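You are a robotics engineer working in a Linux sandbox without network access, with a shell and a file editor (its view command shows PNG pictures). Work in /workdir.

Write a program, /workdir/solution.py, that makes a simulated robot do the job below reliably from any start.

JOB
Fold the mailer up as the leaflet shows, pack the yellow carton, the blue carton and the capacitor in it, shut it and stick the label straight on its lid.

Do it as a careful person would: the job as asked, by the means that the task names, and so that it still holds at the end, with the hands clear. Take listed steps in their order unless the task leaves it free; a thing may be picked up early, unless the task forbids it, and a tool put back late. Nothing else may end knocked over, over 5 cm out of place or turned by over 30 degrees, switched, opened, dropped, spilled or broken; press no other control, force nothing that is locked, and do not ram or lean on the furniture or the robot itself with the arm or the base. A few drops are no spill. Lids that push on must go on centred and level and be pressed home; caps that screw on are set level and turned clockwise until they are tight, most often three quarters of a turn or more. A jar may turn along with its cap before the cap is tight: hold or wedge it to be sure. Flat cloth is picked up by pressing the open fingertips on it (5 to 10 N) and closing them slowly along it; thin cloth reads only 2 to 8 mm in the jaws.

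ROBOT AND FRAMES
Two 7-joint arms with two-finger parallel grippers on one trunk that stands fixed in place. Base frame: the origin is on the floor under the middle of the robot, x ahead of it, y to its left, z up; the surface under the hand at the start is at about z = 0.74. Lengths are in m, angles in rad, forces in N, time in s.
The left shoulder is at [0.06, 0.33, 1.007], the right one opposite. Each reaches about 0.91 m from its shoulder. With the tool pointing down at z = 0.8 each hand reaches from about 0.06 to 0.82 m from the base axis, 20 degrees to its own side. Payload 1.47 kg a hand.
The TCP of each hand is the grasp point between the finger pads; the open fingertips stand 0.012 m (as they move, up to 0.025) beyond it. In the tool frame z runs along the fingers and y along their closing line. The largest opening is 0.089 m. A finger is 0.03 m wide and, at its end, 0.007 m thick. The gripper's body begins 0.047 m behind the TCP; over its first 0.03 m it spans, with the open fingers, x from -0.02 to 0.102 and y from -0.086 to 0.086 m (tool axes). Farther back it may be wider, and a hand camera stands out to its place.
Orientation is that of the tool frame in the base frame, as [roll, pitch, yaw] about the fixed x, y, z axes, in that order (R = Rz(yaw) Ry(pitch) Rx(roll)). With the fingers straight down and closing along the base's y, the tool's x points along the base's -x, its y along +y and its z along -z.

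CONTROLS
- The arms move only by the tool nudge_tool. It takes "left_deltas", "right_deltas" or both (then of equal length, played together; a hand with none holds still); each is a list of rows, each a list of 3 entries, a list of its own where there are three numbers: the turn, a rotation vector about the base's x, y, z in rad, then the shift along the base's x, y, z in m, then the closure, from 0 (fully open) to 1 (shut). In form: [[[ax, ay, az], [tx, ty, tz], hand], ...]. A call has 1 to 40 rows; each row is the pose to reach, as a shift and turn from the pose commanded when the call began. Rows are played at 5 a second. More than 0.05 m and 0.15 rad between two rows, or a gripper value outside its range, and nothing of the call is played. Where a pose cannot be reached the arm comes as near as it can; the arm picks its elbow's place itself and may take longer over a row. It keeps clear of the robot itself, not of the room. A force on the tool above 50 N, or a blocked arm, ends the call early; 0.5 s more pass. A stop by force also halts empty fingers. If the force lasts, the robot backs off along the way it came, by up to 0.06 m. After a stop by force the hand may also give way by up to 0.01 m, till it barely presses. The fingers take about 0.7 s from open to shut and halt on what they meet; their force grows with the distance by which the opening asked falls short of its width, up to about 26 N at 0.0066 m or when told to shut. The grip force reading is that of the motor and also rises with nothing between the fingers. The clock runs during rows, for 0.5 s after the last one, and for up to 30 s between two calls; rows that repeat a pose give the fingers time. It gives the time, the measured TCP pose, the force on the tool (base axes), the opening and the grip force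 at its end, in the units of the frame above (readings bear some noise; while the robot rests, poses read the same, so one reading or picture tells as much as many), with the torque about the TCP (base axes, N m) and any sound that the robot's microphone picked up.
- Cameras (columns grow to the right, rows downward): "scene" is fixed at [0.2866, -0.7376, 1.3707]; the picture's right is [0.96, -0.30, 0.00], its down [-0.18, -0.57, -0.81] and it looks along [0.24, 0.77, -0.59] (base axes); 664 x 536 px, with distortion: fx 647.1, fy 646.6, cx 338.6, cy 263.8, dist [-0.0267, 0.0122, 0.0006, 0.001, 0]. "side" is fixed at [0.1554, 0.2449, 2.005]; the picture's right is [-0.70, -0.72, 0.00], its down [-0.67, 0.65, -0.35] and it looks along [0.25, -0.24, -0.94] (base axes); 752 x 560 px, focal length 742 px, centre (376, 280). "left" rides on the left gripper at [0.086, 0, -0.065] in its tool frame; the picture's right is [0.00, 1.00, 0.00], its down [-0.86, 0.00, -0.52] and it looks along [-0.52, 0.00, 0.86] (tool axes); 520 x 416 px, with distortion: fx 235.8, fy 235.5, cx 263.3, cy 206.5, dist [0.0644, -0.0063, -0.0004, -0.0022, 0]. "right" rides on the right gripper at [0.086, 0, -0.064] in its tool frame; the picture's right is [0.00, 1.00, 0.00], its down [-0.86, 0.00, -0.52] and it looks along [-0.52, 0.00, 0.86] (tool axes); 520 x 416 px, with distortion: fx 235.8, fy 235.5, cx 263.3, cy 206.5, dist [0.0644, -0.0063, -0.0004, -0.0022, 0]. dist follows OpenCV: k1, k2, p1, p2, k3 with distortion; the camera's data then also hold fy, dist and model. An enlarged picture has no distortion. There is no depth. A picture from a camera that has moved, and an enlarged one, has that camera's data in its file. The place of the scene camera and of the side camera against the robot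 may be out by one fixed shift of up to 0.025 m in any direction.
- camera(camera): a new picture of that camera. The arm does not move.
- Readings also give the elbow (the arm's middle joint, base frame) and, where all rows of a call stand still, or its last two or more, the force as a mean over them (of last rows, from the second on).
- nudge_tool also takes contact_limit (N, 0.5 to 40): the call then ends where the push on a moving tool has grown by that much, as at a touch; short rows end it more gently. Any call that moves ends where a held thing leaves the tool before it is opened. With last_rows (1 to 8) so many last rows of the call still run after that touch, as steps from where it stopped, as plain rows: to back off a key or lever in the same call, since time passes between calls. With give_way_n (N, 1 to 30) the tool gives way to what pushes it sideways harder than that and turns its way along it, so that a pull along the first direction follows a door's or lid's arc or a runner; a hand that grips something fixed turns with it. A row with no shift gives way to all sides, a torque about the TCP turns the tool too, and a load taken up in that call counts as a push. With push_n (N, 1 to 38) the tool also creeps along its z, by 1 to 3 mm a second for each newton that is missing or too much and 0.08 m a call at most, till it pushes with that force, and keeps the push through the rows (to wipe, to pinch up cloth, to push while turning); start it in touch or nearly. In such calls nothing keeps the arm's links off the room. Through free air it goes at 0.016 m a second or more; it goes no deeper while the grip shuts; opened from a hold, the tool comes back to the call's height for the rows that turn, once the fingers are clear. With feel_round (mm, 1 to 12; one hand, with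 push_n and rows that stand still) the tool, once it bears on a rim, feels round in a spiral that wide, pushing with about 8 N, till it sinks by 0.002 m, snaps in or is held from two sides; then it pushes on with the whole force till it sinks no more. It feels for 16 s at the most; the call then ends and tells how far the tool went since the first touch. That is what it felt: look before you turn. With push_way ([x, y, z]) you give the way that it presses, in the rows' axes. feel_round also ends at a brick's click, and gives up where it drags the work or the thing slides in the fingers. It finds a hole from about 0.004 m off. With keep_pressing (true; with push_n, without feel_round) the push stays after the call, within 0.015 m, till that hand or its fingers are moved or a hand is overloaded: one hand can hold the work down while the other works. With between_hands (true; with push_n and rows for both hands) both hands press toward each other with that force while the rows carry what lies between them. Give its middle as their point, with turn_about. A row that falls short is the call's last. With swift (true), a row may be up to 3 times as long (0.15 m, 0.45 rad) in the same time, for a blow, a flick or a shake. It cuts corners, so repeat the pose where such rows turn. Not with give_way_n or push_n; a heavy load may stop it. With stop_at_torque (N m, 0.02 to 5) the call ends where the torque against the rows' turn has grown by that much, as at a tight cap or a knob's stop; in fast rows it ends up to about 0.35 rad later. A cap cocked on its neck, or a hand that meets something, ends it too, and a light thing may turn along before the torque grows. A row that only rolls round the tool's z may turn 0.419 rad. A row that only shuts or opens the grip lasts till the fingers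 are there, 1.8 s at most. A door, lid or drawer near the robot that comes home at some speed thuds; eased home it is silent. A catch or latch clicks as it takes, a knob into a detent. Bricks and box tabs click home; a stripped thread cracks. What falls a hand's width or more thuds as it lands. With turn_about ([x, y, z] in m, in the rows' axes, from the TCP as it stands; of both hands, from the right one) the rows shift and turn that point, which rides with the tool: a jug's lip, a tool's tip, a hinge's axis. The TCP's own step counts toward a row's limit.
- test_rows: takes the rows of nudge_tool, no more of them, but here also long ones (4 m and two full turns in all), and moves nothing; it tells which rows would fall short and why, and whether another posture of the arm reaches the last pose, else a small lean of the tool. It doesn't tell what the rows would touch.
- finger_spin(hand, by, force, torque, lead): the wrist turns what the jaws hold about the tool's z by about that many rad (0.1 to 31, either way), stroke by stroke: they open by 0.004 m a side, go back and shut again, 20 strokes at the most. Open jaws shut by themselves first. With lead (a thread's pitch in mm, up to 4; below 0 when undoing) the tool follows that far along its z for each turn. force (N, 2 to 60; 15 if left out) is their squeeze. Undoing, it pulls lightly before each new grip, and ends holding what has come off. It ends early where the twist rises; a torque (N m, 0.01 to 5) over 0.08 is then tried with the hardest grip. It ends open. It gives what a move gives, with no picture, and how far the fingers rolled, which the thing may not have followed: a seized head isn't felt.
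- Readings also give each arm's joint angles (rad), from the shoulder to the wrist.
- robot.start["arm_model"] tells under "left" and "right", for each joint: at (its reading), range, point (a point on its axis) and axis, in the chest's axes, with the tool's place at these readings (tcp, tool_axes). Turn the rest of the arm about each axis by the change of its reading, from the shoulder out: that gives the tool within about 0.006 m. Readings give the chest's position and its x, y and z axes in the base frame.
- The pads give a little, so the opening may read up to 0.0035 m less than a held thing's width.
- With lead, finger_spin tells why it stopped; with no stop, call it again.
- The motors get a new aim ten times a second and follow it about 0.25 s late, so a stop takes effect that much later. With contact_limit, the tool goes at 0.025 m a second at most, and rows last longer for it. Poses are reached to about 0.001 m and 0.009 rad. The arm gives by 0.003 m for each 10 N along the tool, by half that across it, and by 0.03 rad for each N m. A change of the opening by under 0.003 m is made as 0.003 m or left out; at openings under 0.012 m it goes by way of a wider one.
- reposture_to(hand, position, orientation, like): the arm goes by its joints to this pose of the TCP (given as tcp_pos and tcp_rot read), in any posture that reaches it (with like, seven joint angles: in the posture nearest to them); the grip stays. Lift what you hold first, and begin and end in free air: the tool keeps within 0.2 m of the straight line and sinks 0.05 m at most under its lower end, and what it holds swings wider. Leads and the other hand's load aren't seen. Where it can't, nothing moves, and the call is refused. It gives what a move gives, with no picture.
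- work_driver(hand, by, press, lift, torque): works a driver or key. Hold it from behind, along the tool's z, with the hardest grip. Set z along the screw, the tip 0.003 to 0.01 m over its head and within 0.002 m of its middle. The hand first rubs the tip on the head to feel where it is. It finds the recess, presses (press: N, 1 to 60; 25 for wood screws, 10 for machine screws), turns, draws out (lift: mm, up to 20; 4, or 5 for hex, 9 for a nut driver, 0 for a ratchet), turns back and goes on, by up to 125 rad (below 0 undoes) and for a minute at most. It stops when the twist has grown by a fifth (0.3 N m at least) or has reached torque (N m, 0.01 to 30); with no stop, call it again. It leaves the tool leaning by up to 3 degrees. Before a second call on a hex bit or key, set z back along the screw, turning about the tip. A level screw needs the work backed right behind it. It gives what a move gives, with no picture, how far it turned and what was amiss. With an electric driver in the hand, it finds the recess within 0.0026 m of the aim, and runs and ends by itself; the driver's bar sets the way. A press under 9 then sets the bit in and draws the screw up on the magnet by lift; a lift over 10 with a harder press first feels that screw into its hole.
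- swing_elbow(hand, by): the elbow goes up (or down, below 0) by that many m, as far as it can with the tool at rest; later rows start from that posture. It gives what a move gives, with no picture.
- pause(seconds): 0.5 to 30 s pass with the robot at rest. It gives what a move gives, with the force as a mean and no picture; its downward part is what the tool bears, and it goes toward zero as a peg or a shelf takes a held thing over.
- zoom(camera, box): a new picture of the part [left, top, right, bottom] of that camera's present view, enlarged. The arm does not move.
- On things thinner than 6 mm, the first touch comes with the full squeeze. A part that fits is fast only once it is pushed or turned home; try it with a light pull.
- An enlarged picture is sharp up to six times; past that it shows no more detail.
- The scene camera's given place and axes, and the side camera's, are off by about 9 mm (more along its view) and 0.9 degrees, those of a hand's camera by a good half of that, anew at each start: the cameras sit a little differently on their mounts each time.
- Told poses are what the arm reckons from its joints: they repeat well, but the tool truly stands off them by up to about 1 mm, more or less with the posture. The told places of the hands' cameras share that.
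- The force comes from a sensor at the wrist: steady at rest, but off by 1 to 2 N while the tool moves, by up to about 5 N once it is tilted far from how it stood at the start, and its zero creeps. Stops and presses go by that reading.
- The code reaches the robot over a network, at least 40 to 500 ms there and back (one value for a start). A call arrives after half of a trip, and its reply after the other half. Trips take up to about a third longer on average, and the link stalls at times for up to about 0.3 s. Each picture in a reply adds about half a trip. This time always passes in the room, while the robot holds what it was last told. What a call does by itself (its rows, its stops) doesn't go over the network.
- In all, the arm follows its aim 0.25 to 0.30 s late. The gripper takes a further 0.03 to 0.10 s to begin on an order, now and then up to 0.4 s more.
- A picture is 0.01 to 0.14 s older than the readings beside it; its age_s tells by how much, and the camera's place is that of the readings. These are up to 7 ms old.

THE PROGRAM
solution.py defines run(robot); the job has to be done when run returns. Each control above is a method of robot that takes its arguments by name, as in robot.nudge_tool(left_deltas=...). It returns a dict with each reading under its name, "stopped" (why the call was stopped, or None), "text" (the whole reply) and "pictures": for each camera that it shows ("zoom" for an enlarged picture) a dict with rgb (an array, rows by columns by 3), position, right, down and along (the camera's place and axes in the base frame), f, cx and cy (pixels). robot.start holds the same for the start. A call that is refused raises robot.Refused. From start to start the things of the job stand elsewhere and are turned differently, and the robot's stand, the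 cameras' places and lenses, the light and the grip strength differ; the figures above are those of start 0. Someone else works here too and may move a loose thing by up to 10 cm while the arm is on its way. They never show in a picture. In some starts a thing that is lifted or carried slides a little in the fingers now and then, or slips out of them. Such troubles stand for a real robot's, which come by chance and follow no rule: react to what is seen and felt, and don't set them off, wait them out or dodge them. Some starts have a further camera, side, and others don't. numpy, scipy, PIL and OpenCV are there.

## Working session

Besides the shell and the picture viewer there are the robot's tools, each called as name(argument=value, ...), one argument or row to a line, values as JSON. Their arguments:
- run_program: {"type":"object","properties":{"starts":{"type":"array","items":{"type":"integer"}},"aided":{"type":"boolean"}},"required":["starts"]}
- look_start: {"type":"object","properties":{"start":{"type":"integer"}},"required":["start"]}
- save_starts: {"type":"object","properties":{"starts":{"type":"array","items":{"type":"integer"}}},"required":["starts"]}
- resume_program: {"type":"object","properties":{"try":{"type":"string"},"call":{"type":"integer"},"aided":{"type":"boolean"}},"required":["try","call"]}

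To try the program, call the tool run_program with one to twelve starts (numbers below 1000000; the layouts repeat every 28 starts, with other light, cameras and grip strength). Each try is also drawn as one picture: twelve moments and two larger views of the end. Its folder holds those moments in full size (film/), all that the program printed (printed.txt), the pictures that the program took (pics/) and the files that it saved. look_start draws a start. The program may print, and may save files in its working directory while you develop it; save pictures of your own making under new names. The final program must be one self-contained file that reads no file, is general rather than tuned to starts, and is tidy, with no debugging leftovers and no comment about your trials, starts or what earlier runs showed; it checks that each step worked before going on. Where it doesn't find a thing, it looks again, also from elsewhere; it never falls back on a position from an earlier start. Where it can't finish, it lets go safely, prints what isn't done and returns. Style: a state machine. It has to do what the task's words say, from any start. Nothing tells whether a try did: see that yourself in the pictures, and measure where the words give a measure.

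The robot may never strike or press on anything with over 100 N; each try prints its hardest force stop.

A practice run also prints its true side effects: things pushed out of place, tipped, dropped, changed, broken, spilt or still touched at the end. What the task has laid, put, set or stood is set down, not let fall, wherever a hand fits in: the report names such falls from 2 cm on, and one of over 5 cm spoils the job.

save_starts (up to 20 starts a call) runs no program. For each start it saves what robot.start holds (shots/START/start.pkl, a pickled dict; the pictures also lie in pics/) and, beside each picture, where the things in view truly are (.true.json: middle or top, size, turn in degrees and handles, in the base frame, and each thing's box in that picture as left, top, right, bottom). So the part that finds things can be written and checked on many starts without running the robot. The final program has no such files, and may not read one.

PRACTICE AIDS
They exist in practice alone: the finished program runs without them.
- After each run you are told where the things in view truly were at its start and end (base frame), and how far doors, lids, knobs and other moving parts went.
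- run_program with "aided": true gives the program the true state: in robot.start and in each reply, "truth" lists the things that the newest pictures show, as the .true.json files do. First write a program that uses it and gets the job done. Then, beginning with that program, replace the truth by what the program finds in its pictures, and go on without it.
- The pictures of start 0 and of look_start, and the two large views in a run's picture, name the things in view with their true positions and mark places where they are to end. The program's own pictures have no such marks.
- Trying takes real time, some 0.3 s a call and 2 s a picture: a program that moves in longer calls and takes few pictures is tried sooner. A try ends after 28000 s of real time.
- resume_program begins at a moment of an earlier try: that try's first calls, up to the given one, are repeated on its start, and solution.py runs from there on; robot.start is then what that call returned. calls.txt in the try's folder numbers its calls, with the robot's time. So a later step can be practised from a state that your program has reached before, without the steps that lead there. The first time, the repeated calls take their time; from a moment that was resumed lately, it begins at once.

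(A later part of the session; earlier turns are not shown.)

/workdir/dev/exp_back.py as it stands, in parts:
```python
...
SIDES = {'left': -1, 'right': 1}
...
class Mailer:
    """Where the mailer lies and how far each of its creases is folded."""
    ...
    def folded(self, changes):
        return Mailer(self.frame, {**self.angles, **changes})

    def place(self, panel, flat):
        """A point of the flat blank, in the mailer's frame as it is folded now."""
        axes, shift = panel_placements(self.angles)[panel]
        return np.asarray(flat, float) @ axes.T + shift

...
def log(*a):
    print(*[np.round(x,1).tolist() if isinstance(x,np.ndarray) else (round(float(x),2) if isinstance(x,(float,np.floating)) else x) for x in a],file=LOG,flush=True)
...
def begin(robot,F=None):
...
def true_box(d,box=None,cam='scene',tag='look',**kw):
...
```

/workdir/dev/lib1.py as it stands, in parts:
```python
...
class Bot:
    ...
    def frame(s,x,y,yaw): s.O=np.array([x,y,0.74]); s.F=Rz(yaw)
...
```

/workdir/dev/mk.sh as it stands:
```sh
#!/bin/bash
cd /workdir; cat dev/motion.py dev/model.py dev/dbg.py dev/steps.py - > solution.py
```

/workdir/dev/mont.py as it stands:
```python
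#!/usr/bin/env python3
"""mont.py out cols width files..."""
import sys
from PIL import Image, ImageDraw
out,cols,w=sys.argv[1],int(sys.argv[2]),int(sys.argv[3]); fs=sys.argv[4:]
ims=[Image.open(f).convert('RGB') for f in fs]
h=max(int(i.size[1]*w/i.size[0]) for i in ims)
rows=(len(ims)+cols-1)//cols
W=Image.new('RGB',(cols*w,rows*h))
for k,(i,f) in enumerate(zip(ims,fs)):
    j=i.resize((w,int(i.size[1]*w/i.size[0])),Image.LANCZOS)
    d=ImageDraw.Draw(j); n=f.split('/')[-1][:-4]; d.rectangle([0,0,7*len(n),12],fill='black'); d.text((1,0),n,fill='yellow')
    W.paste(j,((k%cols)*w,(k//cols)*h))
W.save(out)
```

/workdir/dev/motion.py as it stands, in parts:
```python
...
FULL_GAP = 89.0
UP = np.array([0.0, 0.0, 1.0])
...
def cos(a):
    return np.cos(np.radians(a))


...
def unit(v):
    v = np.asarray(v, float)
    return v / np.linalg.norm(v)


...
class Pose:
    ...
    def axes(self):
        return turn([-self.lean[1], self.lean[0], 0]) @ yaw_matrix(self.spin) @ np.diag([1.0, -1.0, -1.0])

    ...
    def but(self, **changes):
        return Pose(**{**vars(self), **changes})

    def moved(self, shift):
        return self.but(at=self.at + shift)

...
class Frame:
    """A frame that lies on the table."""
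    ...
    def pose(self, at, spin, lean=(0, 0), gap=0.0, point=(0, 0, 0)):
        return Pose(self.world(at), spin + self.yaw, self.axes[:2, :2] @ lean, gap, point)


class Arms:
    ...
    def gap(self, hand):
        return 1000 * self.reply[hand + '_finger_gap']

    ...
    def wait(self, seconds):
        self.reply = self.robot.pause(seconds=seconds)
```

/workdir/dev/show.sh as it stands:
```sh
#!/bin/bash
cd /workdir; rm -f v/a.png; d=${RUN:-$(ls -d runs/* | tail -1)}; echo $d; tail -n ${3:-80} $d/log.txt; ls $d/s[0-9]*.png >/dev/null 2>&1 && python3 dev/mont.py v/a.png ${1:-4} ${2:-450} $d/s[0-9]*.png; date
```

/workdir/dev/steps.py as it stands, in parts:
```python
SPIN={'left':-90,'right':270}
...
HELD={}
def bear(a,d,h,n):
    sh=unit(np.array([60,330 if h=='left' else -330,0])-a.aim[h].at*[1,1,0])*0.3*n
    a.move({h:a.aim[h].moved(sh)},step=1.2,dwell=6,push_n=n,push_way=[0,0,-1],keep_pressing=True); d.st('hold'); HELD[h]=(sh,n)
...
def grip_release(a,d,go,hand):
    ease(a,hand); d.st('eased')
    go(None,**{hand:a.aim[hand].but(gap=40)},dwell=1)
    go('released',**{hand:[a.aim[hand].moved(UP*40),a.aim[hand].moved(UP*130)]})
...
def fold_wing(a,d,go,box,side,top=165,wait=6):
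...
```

```bash
cd /workdir; for r in 035 036; do echo == $r; cat runs/${r}_start24/log.txt | sed -E 's/Lwing=[-0-9]+ ?|Rwing=[-0-9]+ ?|tuck=[-0-9]+ ?|lid=[-0-9]+ ?//g' | cut -c1-260 | head -16; sed -n '/^def run/,$p' runs/${r}_start24/solution.py; done; tail -4 runs/033_start24/log.txt | cut -c1-250
```

```text
== 035
   snap look M[2, 1, 1] y0 t0 Ltop=93 Lin=44 Lout=90 Lfe=89 Lbe=92 Rfe=88 F=86 B=84 Rbe=82
push t 272.3 l [-74.8, 0.1, 21.8] [1.1, -0.2, 1.8] r [43.7, -52.7, 32.6] [0.5, 0.9, 11.0] | M[0, -1, 1] y0 t0 Lin=60 Ltop=95 Lout=89 Lfe=89 Lbe=89 Rfe=88 F=86 B=85 Rbe=82 
60 22 []
push t 273.8 l [-77.4, -0.0, 14.6] [1.3, 0.4, 1.2] r [43.7, -52.8, 32.5] [0.4, 0.5, 10.8] | M[0, -1, 1] y0 t0 Lin=65 Lout=89 Ltop=96 Lfe=89 Lbe=89 Rfe=88 F=86 Rbe=82 B=85 
62 15 []
push t 275.3 l [-80.4, -1.0, 16.7] [5.0, -0.8, 0.1] r [42.4, -53.0, 32.3] [-0.9, 0.9, 11.1] | M[-1, -1, 1] y0 t0 Lin=66 Lout=89 Ltop=96 Lfe=89 Lbe=89 Rfe=88 F=86 Rbe=82 B=85 
68 17 []
push t 276.8 l [-84.5, -1.3, 19.5] [8.1, -0.7, -1.0] r [40.1, -52.9, 32.5] [-3.7, 1.1, 11.8] | M[-4, -1, 1] y1 t0 Lout=89 Lin=66 Ltop=95 Lfe=89 Lbe=89 Rfe=88 F=86 Rbe=82 B=85 
74 19 []
push t 278.3 l [-88.6, -2.2, 21.4] [11.1, -0.8, -1.7] r [37.6, -53.2, 32.5] [-7.4, 0.9, 10.9] | M[-7, -1, 2] y1 t0 Ltop=94 Lout=89 Lin=68 Lfe=89 Lbe=89 Rfe=88 F=86 Rbe=82 Rout=1 
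80 21 []
push t 279.6 l [-94.8, -1.7, 22.9] [9.6, -1.0, -2.0] r [36.6, -53.2, 32.5] [-7.9, 1.0, 12.4] | M[-8, -1, 2] y1 t0 Ltop=78 Lout=89 Lin=91 Lfe=89 Lbe=89 Rfe=88 F=86 Rbe=82 Rout=1 
85 23 []
push t 281.2 l [-94.7, -1.2, 20.8] [7.9, -1.7, 6.7] r [36.4, -53.0, 32.3] [-8.8, 2.1, 11.4] | M[-8, -1, 1] y1 t0 Lout=89 Ltop=78 Lin=92 Lfe=89 Lbe=89 Rfe=88 F=86 Rbe=82 Rout=1 
85 16 []
push t 282.5 l [-94.3, -0.2, 16.9] [8.0, -0.5, 7.2] r [36.4, -53.0, 32.3] [-8.8, 2.5, 11.0] | M[-8, -1, 1] y1 t0 Lout=89 Lin=92 Ltop=78 Lfe=89 Lbe=89 Rfe=88 F=86 Rbe=82 Rout=1 
def run(robot):
    a,d,go=begin(robot,Frame(505,-10,-88)); box=Mailer(d.F,{'front':87,'back':80,'lid':1}); P=box.frame.pose
    a.aim['right']=a.aim['right'].but(gap=0); HELD['right']=(unit(np.array([60,-330,0])-a.aim['right'].at*[1,1,0])*3.6,12)
    box=true_box(d,box,at=(0,0,50),cam='side'); P=box.frame.pose; s=-1; side='left'; X=box.frame.axes
    K=lambda u,z,g=30: P((s*(u+g/2),0,z),SPIN[side],(0,-6),g)
    for u,z in ((60,22),(62,15),(68,17),(74,19),(80,21),(85,23),(85,16),(85,12),(70,12)):
        go('push',**{side:K(u,z)},dwell=1,step=3)
        log(u,z,[l for l in a.reply['text'].split('\n') if not l.startswith(('left','right','chest','time'))])
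    go('away',**{side:[a.aim[side].moved(UP*60),a.aim[side].moved(X@[s*60,-30,150])]})
    box=true_box(d,box,at=(-50,0,50),cam='side')
== 036
   snap look M[2, 1, 1] y0 t0 Ltop=93 Lin=44 Lout=90 Lfe=89 Lbe=92 Rfe=88 F=86 B=84 Rbe=82 Rout=1
push t 272.9 l [-73.4, 0.2, 22.1] [1.2, 0.1, 1.8] r [43.7, -52.6, 32.6] [0.4, 0.5, 11.4] | M[0, -1, 1] y0 t0 Lin=57 Ltop=95 Lout=89 Lfe=89 Lbe=89 Rfe=88 F=86 B=85 Rbe=82 Rout=1 
58 22 31 30.8 0.6 []
push t 275.1 l [-74.3, 0.6, 10.8] [1.0, 0.1, 1.4] r [43.7, -52.7, 32.5] [0.2, 0.6, 11.1] | M[0, -1, 1] y0 t0 Lin=64 Lout=89 Ltop=96 Lfe=89 Lbe=89 Rfe=88 F=86 B=85 Rbe=82 Rout=1 
60 11 29 28.3 0.5 []
push t 277.2 l [-82.6, 0.7, 10.7] [0.1, -0.2, 1.6] r [43.5, -52.7, 32.4] [0.2, 0.7, 11.3] | M[0, -1, 1] y0 t0 Lin=103 Lout=90 Ltop=77 Lfe=90 Lbe=90 Rfe=88 F=86 Rbe=82 Rout=1 B=85 
77.8 11 9.6 9.5 2.9 []
push t 278.9 l [-82.6, 0.8, 10.7] [-0.4, -0.6, 0.9] r [43.5, -52.7, 32.4] [0.2, 0.7, 11.4] | M[0, -1, 1] y0 t0 Lin=103 Lout=90 Ltop=77 Lfe=90 Lbe=90 Rfe=88 F=86 Rbe=82 Rout=1 B=85 
77.8 11 9.6 9.5 3.2 []
push t 280.9 l [-82.5, 1.0, 8.6] [-1.2, -0.4, 3.8] r [43.5, -52.7, 32.3] [0.1, 1.2, 11.0] | M[0, -1, 1] y0 t0 Lin=100 Lout=90 Ltop=81 Lfe=89 Lbe=90 Rfe=88 F=87 Rbe=82 B=88 Rout=1  heard: click
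77.8 7 9.6 9.2 2.6 ['heard: click']
push t 282.7 l [-82.5, 1.0, 8.5] [-0.6, 0.1, 2.9] r [43.5, -52.5, 32.3] [0.4, 0.9, 11.3] | M[0, -1, 2] y0 t0 Lin=100 Lout=90 Ltop=81 Lfe=90 Lbe=90 Rfe=88 F=87 Rbe=82 B=88 Rout=1 
82.5 9 0 9.2 27.9 []
push t 284.6 l [-82.4, 1.0, 8.4] [-2.9, -1.6, 9.5] r [43.6, -52.5, 32.2] [0.4, 1.0, 11.5] | M[0, -1, 1] y0 t0 Lin=100 Lout=90 Ltop=81 Lfe=90 Lbe=90 Rfe=88 F=87 Rbe=82 B=88 Rout=1 
82.5 5 0 9.2 28.3 []
push t 286.3 l [-82.4, 0.3, 7.7] [-0.1, -0.1, 0.4] r [43.6, -52.6, 32.1] [0.6, 0.5, 11.7] | M[0, -1, 2] y0 t1 Lin=98 Lout=90 Lfe=89 Ltop=81 Lbe=89 Rfe=88 F=88 Rbe=82 B=88 Rout=1 
def run(robot):
    a,d,go=begin(robot,Frame(505,-10,-88)); box=Mailer(d.F,{'front':87,'back':80,'lid':1}); P=box.frame.pose
    a.aim['right']=a.aim['right'].but(gap=0); HELD['right']=(unit(np.array([60,-330,0])-a.aim['right'].at*[1,1,0])*3.6,12)
    box=true_box(d,box,at=(0,0,50),cam='side'); P=box.frame.pose; s=-1; side='left'; X=box.frame.axes
    K=lambda u,z,g=30: P((s*(u+g/2),0,z),SPIN[side],(0,-6),g)
    for u,z,g in ((58,22,31),(60,11,29),(77.8,11,9.6),(77.8,11,9.6),(77.8,7,9.6),(82.5,9,0),(82.5,5,0),(70,8,25)):
        go('push',**{side:K(u,z,g)},dwell=4,step=3)
        log(u,z,g,a.gap(side),a.reply['left_grip_force'],[l for l in a.reply['text'].split('\n') if not l.startswith(('left','right','chest','time'))])
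    go('away',**{side:[a.aim[side].moved(UP*60),a.aim[side].moved(X@[s*60,-30,150])]})
    box=true_box(d,box,at=(-50,0,50),cam='side')
   snap pinch M[-1, 0, 2] y0 t0 Lin=111 Ltop=69 Lout=90 Lfe=90 Lbe=90 Rfe=88 F=87 Lwing=1 Rbe=82 Rout=1
let t 270.1 l [-82.9, 0.3, 23.6] [1.1, -0.0, 1.1] r [43.0, -52.3, 32.7] [1.0, -0.1, 11.5] | M[-1, 0, 1] y0 t0 Ltop=65 Lin=98 Lout=89 Lfe=89 Lbe=89 Rfe=88 F=87 Lwing=1 Rbe=82 Rout=1 
away t 272.0 l [-143.5, -30.0, 163.1] [0.0, 0.2, 0.4] r [42.8, -52.3, 32.7] [1.0, -0.7, 14.0] | M[-1, 0, 2] y0 t0 Rfe=88 F=87 Rbe=82 Rout=1 B=81 Lin=60 Lwing=1 Lfe=85 Rwing=1 
   snap done M[-1, 0, 2] y0 t0 Rfe=88 F=87 Rbe=82 Rout=1 B=81 Lin=60 Lwing=1 Lfe=85 Rwing=1
```

```bash
cd /workdir
dev/mk.sh <<'EOF'
def run(robot):
    a,d,go=begin(robot,Frame(505,-12,-88)); box=Mailer(d.F,{'front':87,'back':88,'lid':1})
    a.aim['left']=a.aim['left'].but(gap=0)
    box=true_box(d,box,at=(0,0,50),cam='side'); P=box.frame.pose; s=1; side='right'; X=box.frame.axes
    K=lambda u,z,g: P((s*u,0,z),SPIN[side],(0,-6),g)
    for u,z,g in ((82.6,11,0),(82.6,9,0),(82.6,7,0),(82.6,5,0),(82.5,8,25)):
        go('push',**{side:K(u,z,g)},dwell=3,step=3)
        log(u,z,g,a.gap(side),a.reply['right_grip_force'],[l for l in a.reply['text'].split('\n') if not l.startswith(('left','right','chest','time'))])
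    go('away',**{side:[a.aim[side].moved(UP*60),a.aim[side].moved(X@[s*20,-30,150])]})
    box=true_box(d,box,at=(-50,0,50),cam='side')
EOF
```

```text
(no output)
```

resume_program(
  try="037_start24",
  call=148,
  aided=true,
)

```text
start 24: the program ran to its end; ended at 339 s after 9 calls; force stops 0; side effects: sp box front is still touched; picture: runs/038_start24/film.png
truly, at the start (base frame, m): mailer middle [0.459, -0.003, 0.741], turned -90.0 degrees; yellow carton middle [0.593, 0.233, 0.749], turned 115.0 degrees; mailer inside top [0.463, -0.003, 0.743], turned -90.0 degrees; blue carton middle [0.627, 0.369, 0.748], turned -101.0 degrees; capacitor middle [0.706, 0.151, 0.749], turned 141.0 degrees; label middle [0.548, -0.341, 0.816], turned -77.0 degrees; mailer left inner wall middle [0.457, 0.177, 0.741], turned to -0.0 degrees (shut 90.0, open 0.0); mailer left wall top middle [0.458, 0.145, 0.741], turned to -0.0 degrees (shut 90.0, open 0.0); mailer left outer wall middle [0.458, 0.112, 0.741], turned to -0.0 degrees (shut 90.0, open 0.0); mailer right front ear middle [0.38, -0.109, 0.741], turned to -0.0 degrees (shut 90.0, open 0.0); mailer left front ear middle [0.378, 0.101, 0.741], turned to -0.0 degrees (shut 90.0, open 0.0); mailer right outer wall middle [0.459, -0.119, 0.741], turned to -0.0 degrees (shut 90.0, open 0.0); mailer front wall middle [0.378, -0.004, 0.741], turned to -0.0 degrees (shut 90.0, open 0.0); mailer right wall top middle [0.459, -0.152, 0.741], turned to -0.0 degrees (shut 90.0, open 0.0); mailer left back ear middle [0.537, 0.102, 0.741], turned to 0.0 degrees (shut 90.0, open 0.0); mailer right inner wall middle [0.46, -0.184, 0.741], turned to -0.0 degrees (shut 90.0, open 0.0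)
truly, at the end (base frame, m): mailer middle [0.505, -0.011, 0.743], turned -87.0 degrees; yellow carton middle [0.593, 0.233, 0.749], turned 115.0 degrees; mailer inside top [0.509, -0.011, 0.745], turned -87.0 degrees; blue carton middle [0.627, 0.369, 0.748], turned -101.0 degrees; capacitor middle [0.706, 0.151, 0.749], turned 141.0 degrees; label middle [0.549, -0.341, 0.815], turned -71.0 degrees; mailer left front ear middle [0.471, 0.07, 0.771], turned to 89.4 degrees (shut 90.0, open 0.0); mailer left wall top middle [0.499, 0.071, 0.803], turned to 80.8 degrees (shut 90.0, open 0.0); mailer front wall middle [0.452, -0.014, 0.771], turned to 88.8 degrees (shut 90.0, open 0.0); mailer left inner wall middle [0.5, 0.068, 0.775], turned to 98.4 degrees (shut 90.0, open 0.0); mailer left outer wall middle [0.5, 0.075, 0.773], turned to 89.6 degrees (shut 90.0, open 0.0); mailer right lid wing middle [0.558, -0.105, 0.855], turned to 1.1 degrees (shut 90.0, open 0.0); mailer back wall middle [0.556, -0.009, 0.775], turned to 89.2 degrees (shut 90.0, open 0.0); mailer right wall top middle [0.507, -0.094, 0.803], turned to 82.2 degrees (shut 90.0, open 0.0); mailer left lid wing middle [0.548, 0.087, 0.855], turned to 1.3 degrees (shut 90.0, open 0.0); mailer lid middle [0.553, -0.009, 0.854], turned to 0.7 degrees (shut 90.0, open 0.0)
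truly, parts that move: mailer left inner wall turns from 90 (shut) to 0 (open) degrees: -0 at the start, -0 to 98.5 on the way, 98.4 at the end; mailer left wall top turns from 90 (shut) to 0 (open) degrees: -0 at the start, -0 to 80.8 on the way, 80.8 at the end; mailer left outer wall turns from 90 (shut) to 0 (open) degrees: -0 at the start, -0 to 89.6 on the way, 89.6 at the end; mailer right front ear turns from 90 (shut) to 0 (open) degrees: -0 at the start, -0 to 89.9 on the way, 89.4 at the end; mailer left front ear turns from 90 (shut) to 0 (open) degrees: -0 at the start, -0 to 89.4 on the way, 89.4 at the end; mailer right outer wall turns from 90 (shut) to 0 (open) degrees: -0 at the start, -0 to 90.4 on the way, 89.6 at the end; mailer front wall turns from 90 (shut) to 0 (open) degrees: -0 at the start, -0 to 88.8 on the way, 88.8 at the end; mailer right wall top turns from 90 (shut) to 0 (open) degrees: -0 at the start, -0 to 98.3 on the way, 82.2 at the end
```

```bash
cd /workdir; cat > dev/lg.sh <<'EOF'
#!/bin/bash
# short log of the last run: dev/lg.sh [lines] [regex of angle names to drop]
cd /workdir; d=${RUN:-$(ls -d runs/* | tail -1)}; echo $d; tail -n ${1:-60} $d/log.txt | sed -E "s/ (${2:-zzz})=[-0-9]+//g; s/, /,/g" | cut -c1-${W:-240}; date
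EOF
chmod +x dev/lg.sh; dev/lg.sh 40 'Lwing|Rwing|tuck|lid|Lfe|Lbe|Ltop|Lin|Lout'
```

```text
runs/038_start24
   snap look M[-1,0,2] y1 t1 Rin=62 Rout=89 Rtop=98 Rfe=89 Rbe=89 F=88
push t 331.1 l [-44.8,-52.6,35.3] [0.6,0.2,11.0] r [82.6,-1.2,11.7] [-1.2,-4.2,8.0] | M[0,0,1] y0 t0 Rin=108 Rout=90 Rtop=72 Rfe=90 Rbe=90 F=87 
82.6 11 0 9.5 13.6 []
push t 332.6 l [-44.8,-52.6,35.3] [0.7,0.4,10.8] r [82.5,-1.1,11.5] [-0.0,-5.5,11.2] | M[0,1,1] y0 t0 Rin=107 Rout=90 Rtop=73 Rfe=90 Rbe=90 F=87 
82.6 9 0 9.5 13.4 []
push t 334.1 l [-44.8,-52.6,35.3] [0.9,0.6,10.6] r [82.3,-0.7,10.7] [-0.6,-5.8,13.7] | M[0,1,1] y0 t0 Rin=102 Rout=90 Rtop=78 Rfe=90 Rbe=90 F=87 
82.6 7 0 9.5 13.3 []
push t 335.6 l [-44.8,-52.5,35.2] [0.9,0.6,10.5] r [82.3,-0.3,9.7] [0.2,-4.9,15.2] | M[0,1,1] y0 t0 Rin=100 Rout=90 Rtop=80 Rfe=90 Rbe=90 F=87  heard: click
82.6 5 0 9.2 13.6 ['heard: click']
push t 337.3 l [-44.8,-52.8,35.2] [0.8,-1.0,11.6] r [83.3,-0.3,7.4] [0.0,0.1,0.3] | M[0,0,3] y0 t2 Rout=90 Rin=97 Rfe=89 Rtop=82 Rbe=89 F=89 
82.5 8 25 24.9 0.1 []
away t 339.0 l [-44.8,-52.8,35.2] [1.0,-1.1,11.5] r [103.0,-29.2,156.4] [0.2,0.4,0.3] | M[0,0,3] y0 t2 F=89 B=89 Rtop=82 
   snap look M[0,0,3] y0 t2 F=89 B=89 Rtop=82
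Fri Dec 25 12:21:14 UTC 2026
```

```bash
cd /workdir
cat >> dev/steps.py <<'EOF'
def wall_grip(box,hand,gap,dz=0,u=45,lean=20):
    s=SIDES[hand]; b=box.folded({'front':88})
    p=box.frame.pose(b.place('front',(s*u,-51.6-34,1.5)),180 if s<0 else 0,(s*lean,-2),gap)
    return p.moved(-p.axes[:,2]*min(dz,40)+UP*max(dz-40,0))
def grip_hold(a,d,go,box,hand,n=12,**k):
    W=lambda g,dz=0: wall_grip(box,hand,g,dz,**k)
    go(None,**{hand:[W(40,130),W(40,40),W(40)]})
    go('grip',**{hand:W(0)},dwell=1); log('gap',a.gap(hand))
    bear(a,d,hand,n)
def tuck_grip(box,hand,lid,tuck,gap,u=30):
    s=SIDES[hand]; b=box.folded({'back':89,'lid':lid,'tuck':tuck})
    return box.frame.pose(b.place('tuck',(s*u,210.2+25,1.5)),180 if s<0 else 0,(0,-(lid+tuck-1)),gap)
def vee(box,hand,lid,tuck,d,gap=None,u=30):
    """front fingertip on the tuck, d from its crease; rear fingertip on the lid"""
    s=SIDES[hand]; b=box.folded({'back':89,'lid':lid,'tuck':tuck})
    c=b.place('tuck',(s*u,210.2+d,0))
    if lid+tuck<91: c=c+[0,7,0]
    if gap is None:
        p0,p1=b.place('lid',(s*u,110.4,0)),b.place('lid',(s*u,210.2,0))
        gap=min(FULL_GAP,np.interp(c[2],[p0[2],p1[2]],[p0[1],p1[1]])-c[1])
    return box.frame.pose(c+[0,gap/2,0],180 if s<0 else 0,(0,0),gap)
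def lid_down(box,hand,lid,r,u=30):
    s=SIDES[hand]; b=box.folded({'back':89,'lid':lid})
    return box.frame.pose(b.place('lid',(s*u,110.4+r,0))-[0,44.4,0],180 if s<0 else 0,(0,0),FULL_GAP)
EOF
tail -3 runs/038_start24/calls.txt
dev/mk.sh <<'EOF'
def run(robot):
    a,d,go=begin(robot,Frame(505,-11,-87)); box=Mailer(d.F,{'front':87,'back':88,'lid':1}); P=box.frame.pose
    a.aim['left']=a.aim['left'].but(gap=0); HELD['left']=(unit(np.array([60,330,0])-a.aim['left'].at*[1,1,0])*3.6,12)
    box=true_box(d,box,at=(0,0,50),cam='side'); 
    fold_wing(a,d,go,box,'right')
    grip_release(a,d,go,'left')
    go(right=P((200,-60,200),0),left=P((-200,-80,200),-90))
    box=true_box(d,box,at=(0,0,80)); 
    grip_hold(a,d,go,box,'right',u=52,lean=32)
    fold_wing(a,d,go,box,'left')
    box=true_box(d,box,at=(0,0,80),cam='side'); 
    G=lambda l,t,g: tuck_grip(box,'left',l,t,g)
    go('above',left=[P((-170,0,260),180,gap=50),G(0,0,50).moved(UP*60),G(0,0,50)],dwell=1)
    go('grip',left=G(0,0,0),dwell=1); log(a.gap('left'))
    true_box(d,box,at=(0,0,120)); d.F=box.frame
    go('turn',left=[G(-t/9,t,0) for t in range(10,91,10)],dwell=1)
    true_box(d,box,at=(0,0,120)); d.F=box.frame
    a.wait(4)
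    go('back',left=[G(0,t,0) for t in (75,62,50)],dwell=1)
    go('open',left=G(0,50,40),dwell=1)
    p=a.aim['left']; p=p.moved(-p.axes[:,2]*50)
    go('away',left=[p,P((-30,20,260),180,gap=FULL_GAP)],dwell=1)
    true_box(d,box,at=(0,0,120))
EOF
```

```text
155 337.3 s nudge_tool
156 339.0 s nudge_tool
157 339.2 s zoom
```

resume_program(
  try="038_start24",
  call=157,
  aided=true,
)

```text
start 24: the program ran to its end; ended at 425 s after 33 calls; force stops 0; side effects: sp box front is still touched; sp box right side is still touched; sp box right roll is still touched; sp box right inner is still touched; picture: runs/039_start24/film.png
truly, at the start (base frame, m): mailer middle [0.459, -0.003, 0.741], turned -90.0 degrees; yellow carton middle [0.593, 0.233, 0.749], turned 115.0 degrees; mailer inside top [0.463, -0.003, 0.743], turned -90.0 degrees; blue carton middle [0.627, 0.369, 0.748], turned -101.0 degrees; capacitor middle [0.706, 0.151, 0.749], turned 141.0 degrees; label middle [0.548, -0.341, 0.816], turned -77.0 degrees; mailer left inner wall middle [0.457, 0.177, 0.741], turned to -0.0 degrees (shut 90.0, open 0.0); mailer left wall top middle [0.458, 0.145, 0.741], turned to -0.0 degrees (shut 90.0, open 0.0); mailer left outer wall middle [0.458, 0.112, 0.741], turned to -0.0 degrees (shut 90.0, open 0.0); mailer right front ear middle [0.38, -0.109, 0.741], turned to -0.0 degrees (shut 90.0, open 0.0); mailer left front ear middle [0.378, 0.101, 0.741], turned to -0.0 degrees (shut 90.0, open 0.0); mailer right outer wall middle [0.459, -0.119, 0.741], turned to -0.0 degrees (shut 90.0, open 0.0); mailer front wall middle [0.378, -0.004, 0.741], turned to -0.0 degrees (shut 90.0, open 0.0); mailer right wall top middle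 [0.459, -0.152, 0.741], turned to -0.0 degrees (shut 90.0, open 0.0); mailer left back ear middle [0.537, 0.102, 0.741], turned to 0.0 degrees (shut 90.0, open 0.0); mailer right inner wall middle [0.46, -0.184, 0.741], turned to -0.0 degrees (shut 90.0, open 0.0)
truly, at the end (base frame, m): mailer middle [0.522, -0.035, 0.743], turned -107.0 degrees; yellow carton middle [0.593, 0.233, 0.749], turned 115.0 degrees; mailer inside top [0.526, -0.036, 0.744], turned -107.0 degrees; blue carton middle [0.627, 0.369, 0.748], turned -101.0 degrees; capacitor middle [0.706, 0.151, 0.749], turned 141.0 degrees; label middle [0.549, -0.341, 0.815], turned -71.0 degrees; mailer right front ear middle [0.469, -0.105, 0.77], turned to 89.4 degrees (shut 90.0, open 0.0); mailer right inner wall middle [0.498, -0.11, 0.772], turned to 85.2 degrees (shut 90.0, open 0.0); mailer right wall top middle [0.496, -0.113, 0.801], turned to 94.1 degrees (shut 90.0, open 0.0); mailer right outer wall middle [0.496, -0.117, 0.772], turned to 89.5 degrees (shut 90.0, open 0.0); mailer front wall middle [0.472, -0.019, 0.771], turned to 88.7 degrees (shut 90.0, open 0.0); mailer right back ear middle [0.525, -0.122, 0.771], turned to 89.4 degrees (shut 90.0, open 0.0); mailer right lid wing middle [0.527, -0.112, 0.852], turned to 96.9 degrees (shut 90.0, open 0.0); mailer tuck flap middle [0.548, -0.043, 0.92], turned to 46.5 degrees (shut 90.0, open 0.0); mailer back wall middle [0.571, -0.05, 0.774], turned to 89.7 degrees (shut 90.0, open 0.0); mailer lid middle [0.569, -0.05, 0.853], turned to 1.1 degrees (shut 90.0, open 0.0)
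truly, parts that move: mailer left inner wall turns from 90 (shut) to 0 (open) degrees: -0 at the start, -0 to 98.5 on the way, 97.6 at the end; mailer left wall top turns from 90 (shut) to 0 (open) degrees: -0 at the start, -0 to 81.6 on the way, 81.6 at the end; mailer left outer wall turns from 90 (shut) to 0 (open) degrees: -0 at the start, -0 to 89.6 on the way, 89.6 at the end; mailer right front ear turns from 90 (shut) to 0 (open) degrees: -0 at the start, -0 to 89.5 on the way, 89.4 at the end; mailer left front ear turns from 90 (shut) to 0 (open) degrees: -0 at the start, -0 to 89.5 on the way, 89.4 at the end; mailer right outer wall turns from 90 (shut) to 0 (open) degrees: -0 at the start, -0 to 90 on the way, 89.5 at the end; mailer front wall turns from 90 (shut) to 0 (open) degrees: -0 at the start, -0 to 91.3 on the way, 88.7 at the end; mailer right wall top turns from 90 (shut) to 0 (open) degrees: -0 at the start, -0 to 98.2 on the way, 94.1 at the end
```

```bash
cd /workdir; dev/lg.sh 40 'Lfe|Lbe|Rfe|Rbe|Lin|Lout|Rin|Rout'; dev/show.sh 4 400 0
```

```text
runs/039_start24
   snap look M[0,0,3] y0 t2 Ltop=81 F=89 Rwing=1 B=89 Rtop=82 Lwing=1 lid=1
wing over t 346.0 l [-48.6,-51.1,35.3] [-3.0,0.5,12.0] r [46.4,36.6,98.5] [0.7,-0.9,0.2] | M[-5,3,3] y1 t2 Rwing=163 Ltop=81 F=89 Rtop=82 lid=-5 
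   snap look M[-5,3,3] y1 t2 Rwing=163 Ltop=81 F=89 Rtop=82 lid=-5
waited t 353.2 l [-48.2,-51.0,35.3] [-2.8,0.7,11.9] r [46.5,36.6,98.6] [1.1,-1.0,0.5] | M[-4,3,3] y1 t2 Rwing=164 Ltop=81 F=89 Rtop=82 lid=-5 
wing back t 356.5 l [-47.6,-51.6,35.4] [-2.2,0.6,11.4] r [173.9,-19.3,175.0] [0.0,0.5,0.5] | M[-3,2,4] y0 t3 Ltop=81 F=89 B=89 Lwing=1 lid=-1 
eased t 358.0 l [-44.7,-52.7,36.1] [0.6,-0.7,0.3] r [174.0,-19.3,175.1] [0.1,0.5,0.6] | M[0,0,4] y-1 t2 Ltop=81 F=89 B=89 Lwing=1 lid=-1 
released t 361.2 l [-46.0,-53.0,166.1] [0.5,-0.3,-0.4] r [174.0,-19.2,175.1] [0.0,0.5,0.4] | M[1,-1,1] y-1 t0 tuck=1 Lwing=1 Ltop=81 lid=-1 Rwing=97 F=89 Rtop=82 
   snap look M[1,-1,1] y-1 t0 Rwing=97 Lwing=1 Rtop=82 Ltop=81 tuck=1
grip t 374.2 l [-199.6,-82.8,199.7] [0.1,-0.1,0.4] r [51.9,-51.8,37.9] [-0.4,-0.9,6.0] | M[-6,-7,1] y-2 t0 Rtop=94 F=91 Rwing=97 B=90 
gap 33.9
hold t 376.7 l [-199.6,-82.8,199.7] [0.0,-0.0,0.4] r [52.6,-52.0,37.8] [-0.7,1.7,11.9] | M[-6,-7,3] y-2 t1 Rtop=94 F=91 Rwing=97 B=90 
wing over t 382.8 l [-46.8,36.8,98.1] [-0.5,0.1,0.6] r [54.2,-55.1,33.5] [1.0,-0.4,8.5] | M[16,14,7] y-19 t3 Lwing=105 Ltop=82 Rtop=94 F=91 
   snap look M[17,14,7] y-19 t3 Lwing=105 Ltop=82 Rtop=94 F=91
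waited t 390.0 l [-46.8,36.8,98.3] [-0.0,-0.1,0.5] r [52.9,-54.1,27.3] [0.1,-1.3,10.7] | M[20,18,9] y-20 t5 Ltop=82 Lwing=58 Rtop=94 F=89 
wing back t 393.3 l [-174.4,-19.5,175.1] [0.8,-0.5,0.0] r [52.9,-53.7,27.2] [0.7,-0.2,12.3] | M[20,18,9] y-20 t5 Rtop=94 F=89 Rwing=101 B=91 
   snap look M[20,18,9] y-20 t5 Rtop=94 F=89 Rwing=101 B=91
above t 406.5 l [-30.7,54.6,185.0] [0.1,0.0,0.4] r [55.5,-56.0,27.1] [0.7,0.0,12.9] | M[0,0,8] y0 t4 tuck=1 Rtop=94 F=89 Lwing=58 Rwing=101 B=90 
grip t 407.6 l [-30.3,54.8,184.0] [0.7,-1.0,0.4] r [55.5,-55.9,27.3] [0.5,0.3,12.5] | M[1,1,8] y0 t4 Rtop=94 F=89 Lwing=58 lid=-3 Rwing=97 B=90 
2.8
   snap look M[1,1,8] y0 t4 tuck=1 Rtop=94 F=89 Lwing=58 lid=-4 Rwing=97 B=90
turn t 412.6 l [-35.9,46.8,167.0] [-6.5,-1.3,6.1] r [56.1,-54.2,27.0] [1.1,2.6,11.9] | M[2,0,5] y1 t2 tuck=85 Rtop=94 F=89 Lwing=58 lid=-5 Rwing=97 Ltop=82 
   snap look M[2,0,5] y1 t2 tuck=84 Rtop=94 F=89 Lwing=58 lid=-5 Rwing=97 Ltop=82
back t 419.8 l [-33.4,36.1,175.8] [-3.2,0.7,1.0] r [57.7,-56.0,27.4] [4.3,-1.1,11.7] | M[4,0,6] y1 t2 tuck=46 Rtop=94 F=89 Lwing=58 lid=1 Rwing=98 B=90 
open t 421.3 l [-30.5,35.5,175.7] [-0.1,0.6,1.0] r [55.8,-55.7,27.2] [1.5,-0.0,13.1] | M[4,0,3] y1 t1 tuck=46 Rtop=94 F=89 lid=1 Lwing=58 Rwing=97 B=90 
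away t 424.4 l [-49.2,-15.6,260.0] [0.1,0.0,0.7] r [55.8,-55.9,27.2] [0.7,0.0,13.1] | M[4,0,3] y1 t1 Rtop=94 F=89 Rwing=97 tuck=46 B=90 lid=1 
   snap look M[4,0,3] y1 t1 Rtop=94 F=89 Rwing=97 tuck=46 B=90 lid=1
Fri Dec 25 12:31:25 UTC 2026
runs/039_start24
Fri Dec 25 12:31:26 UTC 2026
```

View /workdir/v/a.png

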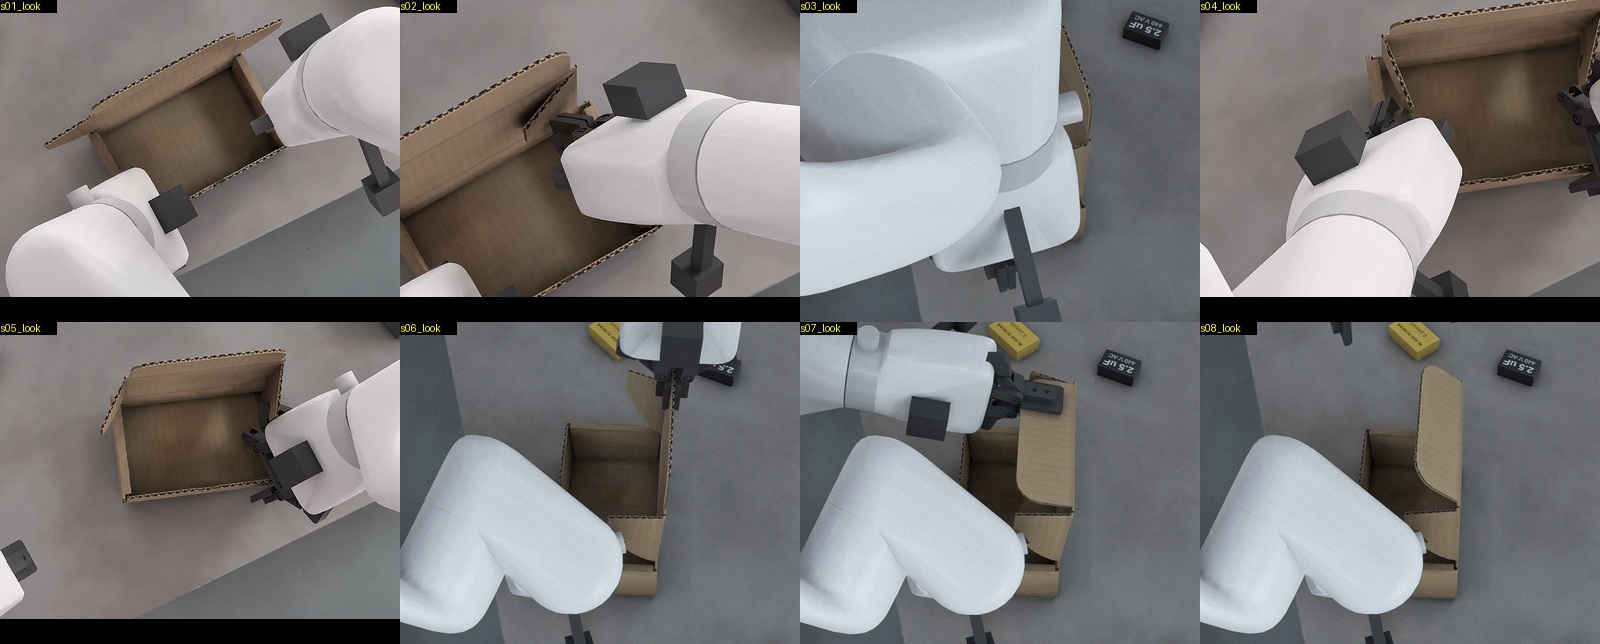

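```bash
cd /workdir; sed -n 158,175p runs/039_start24/calls.txt | tr '\n' ';'
dev/mk.sh <<'EOF'
def run(robot):
    a,d,go=begin(robot,Frame(505,-11,-87)); box=Mailer(d.F,{'front':87,'back':88,'lid':1}); P=box.frame.pose
    box=true_box(d,box,at=(0,0,80),cam='side'); 
    grip_hold(a,d,go,box,'right',u=39,lean=30)
    if a.gap('right')>6: return
    fold_wing(a,d,go,box,'left',top=157,wait=5)
    box=true_box(d,box,at=(0,0,80),cam='side'); P=box.frame.pose
    G=lambda l,t,g: tuck_grip(box,'left',l,t,g)
    go('above',left=[P((-170,0,260),180,gap=50),G(0,0,50).moved(UP*60),G(0,0,50)],dwell=1)
    go('grip',left=G(0,0,0),dwell=1); log(a.gap('left'))
    go('turn',left=[G(-t/9,t,0) for t in range(10,91,10)],dwell=1)
    a.wait(4)
    go('back',left=[G(0,t,0) for t in (75,62,50)],dwell=1)
    go('open',left=G(0,50,40),dwell=1)
    p=a.aim['left']; p=p.moved(-p.axes[:,2]*50)
    V=lambda l,t,d_,g=None: vee(box,'left',l,t,d_,g)
    go('away',left=[p,V(0,35,40,FULL_GAP).moved(UP*50),V(0,35,40,FULL_GAP)],dwell=1)
    box=true_box(d,box,at=(0,0,120))
    go('push',left=[V(l,t,40,FULL_GAP) for l,t in ((2,45),(4,58),(5,70),(6,82),(6,95),(6,110))],dwell=1)
    true_box(d,box,at=(0,0,120)); d.F=box.frame
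    go('vee',left=[V(8,120,38,70),V(10,128,36)],dwell=2); log(a.gap('left'))
    true_box(d,box,at=(0,0,120)); d.F=box.frame
    grip_release(a,d,go,'right')
    go(right=P((200,-120,200),0))
    true_box(d,box,at=(0,0,120)); d.F=box.frame
    go('carry',left=[V(20,128,33),V(30,127,31),V(40,126,30),V(50,124,29)],dwell=1); log(a.gap('left'))
    true_box(d,box,at=(0,0,80)); d.F=box.frame
    go('in',left=[V(58,120,29),V(65,115,29)],dwell=1); log(a.gap('left'))
    true_box(d,box,at=(0,0,80)); d.F=box.frame
    D=lambda l,r: lid_down(box,'left',l,r)
    go('shut',left=[D(66,26),D(70,45),D(76,70),D(84,80),D(91,85)],dwell=2,step=12)
    true_box(d,box,at=(0,0,80)); d.F=box.frame
    go('up',left=a.aim['left'].moved(UP*100),dwell=2)
    a.wait(5)
    true_box(d,box,at=(0,0,80))
EOF
```

```text
158 339.4 s camera;159 339.7 s zoom;160 342.5 s nudge_tool;161 346.0 s nudge_tool;162 346.2 s zoom;163 353.2 s pause;164 356.5 s nudge_tool;165 358.0 s nudge_tool;166 359.5 s nudge_tool;167 361.2 s nudge_tool;168 369.5 s nudge_tool;169 369.6 s camera;170 369.9 s zoom;171 372.9 s nudge_tool;172 374.2 s nudge_tool;173 376.7 s nudge_tool;174 379.4 s nudge_tool;175 382.8 s nudge_tool;
```

resume_program(
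  try="039_start24",
  call=168,
  aided=true,
)

```text
start 24: the program ran to its end; ended at 449 s after 39 calls; force stops 0; side effects: none; picture: runs/040_start24/film.png
truly, at the start (base frame, m): mailer middle [0.459, -0.003, 0.741], turned -90.0 degrees; yellow carton middle [0.593, 0.233, 0.749], turned 115.0 degrees; mailer inside top [0.463, -0.003, 0.743], turned -90.0 degrees; blue carton middle [0.627, 0.369, 0.748], turned -101.0 degrees; capacitor middle [0.706, 0.151, 0.749], turned 141.0 degrees; label middle [0.548, -0.341, 0.816], turned -77.0 degrees; mailer left inner wall middle [0.457, 0.177, 0.741], turned to -0.0 degrees (shut 90.0, open 0.0); mailer left wall top middle [0.458, 0.145, 0.741], turned to -0.0 degrees (shut 90.0, open 0.0); mailer left outer wall middle [0.458, 0.112, 0.741], turned to -0.0 degrees (shut 90.0, open 0.0); mailer right front ear middle [0.38, -0.109, 0.741], turned to -0.0 degrees (shut 90.0, open 0.0); mailer left front ear middle [0.378, 0.101, 0.741], turned to -0.0 degrees (shut 90.0, open 0.0); mailer right outer wall middle [0.459, -0.119, 0.741], turned to -0.0 degrees (shut 90.0, open 0.0); mailer front wall middle [0.378, -0.004, 0.741], turned to -0.0 degrees (shut 90.0, open 0.0); mailer right wall top middle [0.459, -0.152, 0.741], turned to -0.0 degrees (shut 90.0, open 0.0); mailer left back ear middle [0.537, 0.102, 0.741], turned to 0.0 degrees (shut 90.0, open 0.0); mailer right inner wall middle [0.46, -0.184, 0.741], turned to -0.0 degrees (shut 90.0, open 0.0)
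truly, at the end (base frame, m): mailer middle [0.416, -0.021, 0.741], turned -89.0 degrees; yellow carton middle [0.593, 0.233, 0.749], turned 115.0 degrees; mailer inside top [0.42, -0.02, 0.743], turned -89.0 degrees; blue carton middle [0.627, 0.369, 0.748], turned -101.0 degrees; capacitor middle [0.706, 0.151, 0.749], turned 141.0 degrees; label middle [0.549, -0.341, 0.815], turned -71.0 degrees; mailer tuck flap middle [0.41, -0.021, 0.894], turned to 73.4 degrees (shut 90.0, open 0.0); mailer lid middle [0.452, -0.02, 0.848], turned to 20.1 degrees (shut 90.0, open 0.0); mailer left lid wing middle [0.43, 0.054, 0.841], turned to 90.2 degrees (shut 90.0, open 0.0); mailer left wall top middle [0.414, 0.062, 0.801], turned to 82.2 degrees (shut 90.0, open 0.0); mailer right lid wing middle [0.433, -0.093, 0.841], turned to 94.4 degrees (shut 90.0, open 0.0); mailer left inner wall middle [0.414, 0.058, 0.773], turned to 97.0 degrees (shut 90.0, open 0.0); mailer left outer wall middle [0.413, 0.065, 0.771], turned to 89.6 degrees (shut 90.0, open 0.0); mailer back wall middle [0.468, -0.019, 0.771], turned to 89.0 degrees (shut 90.0, open 0.0); mailer front wall middle [0.364, -0.022, 0.771], turned to 89.0 degrees (shut 90.0, open 0.0); mailer right wall top middle [0.418, -0.103, 0.801], turned to 82.9 degrees (shut 90.0, open 0.0)
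truly, parts that move: mailer left inner wall turns from 90 (shut) to 0 (open) degrees: -0 at the start, -0 to 98.4 on the way, 97 at the end; mailer left wall top turns from 90 (shut) to 0 (open) degrees: -0 at the start, -0 to 82.2 on the way, 82.2 at the end; mailer left outer wall turns from 90 (shut) to 0 (open) degrees: -0 at the start, -0 to 89.6 on the way, 89.6 at the end; mailer right front ear turns from 90 (shut) to 0 (open) degrees: -0 at the start, -0 to 89.4 on the way, 89.4 at the end; mailer left front ear turns from 90 (shut) to 0 (open) degrees: -0 at the start, -0 to 89.4 on the way, 89.4 at the end; mailer right outer wall turns from 90 (shut) to 0 (open) degrees: -0 at the start, -0 to 89.6 on the way, 89.6 at the end; mailer front wall turns from 90 (shut) to 0 (open) degrees: -0 at the start, -0 to 89.4 on the way, 89 at the end; mailer right wall top turns from 90 (shut) to 0 (open) degrees: -0 at the start, -0 to 82.9 on the way, 82.9 at the end
```

```bash
cd /workdir; W=200 dev/lg.sh 50 'Lfe|Lbe|Rfe|Rbe|Lin|Lout|Rin|Rout|Ltop|Rtop'; dev/show.sh 4 400 0
```

```text
runs/040_start24
   snap look M[1,-1,1] y-1 t0 Rwing=97 Lwing=1 tuck=1
grip t 374.4 l [-199.3,-82.8,199.6] [0.0,0.1,0.2] r [39.1,-52.6,35.3] [0.1,0.3,0.4] | M[-2,-1,2] y-0 t1 F=89 Rwing=97 B=89 
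gap 2.8
hold t 376.9 l [-199.4,-82.8,199.6] [0.0,0.1,0.4] r [39.2,-53.0,35.3] [-1.9,0.2,11.4] | M[-2,-1,3] y-0 t1 F=89 Rwing=97 B=89 
wing over t 383.1 l [-50.1,32.5,98.6] [-1.3,-1.5,-0.4] r [42.2,-51.4,35.0] [2.5,0.3,12.4] | M[2,1,2] y-2 t1 Lwing=153 F=89 lid=-5 
   snap look M[2,1,2] y-2 t1 Lwing=153 F=89 lid=-5
waited t 389.3 l [-50.2,32.8,98.9] [-1.3,-1.3,0.0] r [42.1,-51.4,35.0] [2.0,1.0,11.0] | M[2,1,2] y-1 t1 Lwing=154 F=89 lid=-5 
wing back t 392.5 l [-174.1,-19.3,175.0] [0.8,-0.4,0.1] r [41.9,-51.6,35.0] [2.4,-0.7,13.7] | M[2,1,2] y-1 t1 F=89 Rwing=97 B=89 lid=-1 
   snap look M[2,1,2] y-1 t1 F=89 Rwing=97 B=89 lid=-1
above t 403.6 l [-30.6,55.5,185.5] [-0.3,-0.1,-0.1] r [39.9,-52.3,35.0] [1.2,0.8,10.8] | M[-1,-1,3] y1 t1 tuck=1 F=89 lid=-1 Rwing=97 Lwing=90 
grip t 404.9 l [-30.3,54.6,184.7] [-0.4,-0.8,0.2] r [39.8,-52.1,35.0] [1.0,1.1,11.6] | M[-1,-1,2] y1 t1 tuck=1 F=89 lid=-3 Rwing=97 Lwing=90 
3.1
turn t 409.4 l [-30.0,46.9,163.6] [0.1,-1.7,2.8] r [39.2,-50.9,35.0] [0.3,2.8,11.5] | M[-2,0,1] y0 t0 tuck=87 F=88 Lwing=90 lid=-6 Rwing=97 
back t 416.0 l [-30.8,36.4,176.5] [-0.6,0.1,1.3] r [39.2,-51.2,34.8] [1.5,1.6,12.9] | M[-2,0,2] y1 t1 tuck=50 F=89 lid=-1 Lwing=90 Rwing=97 
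open t 417.5 l [-30.8,35.7,177.0] [-0.4,0.4,1.3] r [39.0,-51.4,34.8] [1.3,2.1,12.8] | M[-2,0,2] y1 t1 tuck=49 F=89 lid=-1 Lwing=90 Rwing=97 
away t 420.6 l [-30.8,84.7,194.5] [-0.1,0.5,0.1] r [39.0,-51.5,34.7] [1.2,0.8,13.2] | M[-2,0,2] y1 t1 F=89 tuck=49 lid=-1 Rwing=97 Lwing=90 
   snap look M[-2,0,2] y1 t1 F=89 tuck=49 lid=-1 Rwing=97 Lwing=90
push t 423.5 l [-30.6,50.8,146.1] [-0.2,-1.1,4.8] r [40.1,-52.2,34.7] [0.1,2.3,12.2] | M[0,0,1] y0 t0 tuck=106 lid=8 F=88 Lwing=90 Rwing=99 
   snap look M[0,0,1] y0 t0 tuck=106 lid=8 F=88 Lwing=90 Rwing=98
vee t 425.6 l [-30.1,27.6,134.1] [0.0,1.0,3.2] r [40.0,-52.3,34.7] [0.1,2.4,11.4] | M[0,0,2] y0 t0 tuck=128 F=88 lid=6 Lwing=90 Rwing=97 
31.6
   snap look M[0,0,2] y0 t0 tuck=128 F=88 lid=6 Lwing=90 Rwing=97
eased t 427.5 l [-31.0,27.5,134.2] [-1.2,-0.1,3.6] r [39.6,-53.3,35.6] [2.4,1.0,0.5] | M[0,-1,2] y-1 t0 tuck=128 F=88 lid=6 Lwing=90 Rwing=97 
released t 430.8 l [-30.5,27.2,133.3] [0.0,0.2,0.4] r [39.6,-53.5,164.5] [0.3,0.6,0.6] | M[5,-5,1] y0 t0 tuck=131 lid=2 Lwing=90 Rwing=94 B=91 stopped in row 5 (left hand): the held thing left the too
   snap look M[5,-4,2] y0 t0 tuck=130 lid=3 Lwing=90 Rwing=94 B=91 F=89
carry t 435.5 l [-30.3,-7.0,97.1] [-0.6,0.1,1.6] r [199.8,-123.3,200.1] [0.2,0.4,0.2] | M[6,-39,2] y0 t0 Lwing=90 tuck=136 lid=-1 B=91 Rwing=94 F=89 
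38.9
   snap look M[6,-39,2] y0 t0 Lwing=90 tuck=136 lid=-1 B=91 Rwing=94 F=89
in t 437.3 l [-29.8,1.3,87.8] [0.3,3.8,18.6] r [199.8,-123.5,200.2] [0.0,0.2,0.3] | M[6,-31,22] y0 t23 Lwing=90 lid=32 tuck=97 F=89 B=91 Rwing=94 
66.1
   snap look M[6,-30,22] y0 t24 Lwing=90 lid=33 tuck=97 F=89 B=91 Rwing=94
shut t 440.8 l [-27.5,-59.0,85.4] [-6.1,8.4,40.2] r [199.7,-123.7,200.3] [0.0,0.2,0.2] | M[8,-70,16] y0 t16 Lwing=90 tuck=90 lid=48 F=86 B=84 Rwing=94 
   snap look M[8,-70,16] y0 t16 Lwing=90 tuck=90 lid=48 F=86 B=84 Rwing=94
up t 442.7 l [-30.1,-76.2,159.6] [0.4,0.1,0.9] r [199.9,-123.3,200.1] [0.0,0.3,0.0] | M[6,-89,1] y-1 t0 tuck=73 lid=20 Lwing=90 Rwing=94 B=89 F=89 stopped in row 4 (left hand): the held thing left the
   snap look M[6,-89,1] y-1 t0 tuck=73 lid=20 Lwing=90 Rwing=94 B=89 F=89
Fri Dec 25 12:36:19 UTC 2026
runs/040_start24
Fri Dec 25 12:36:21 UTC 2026
```

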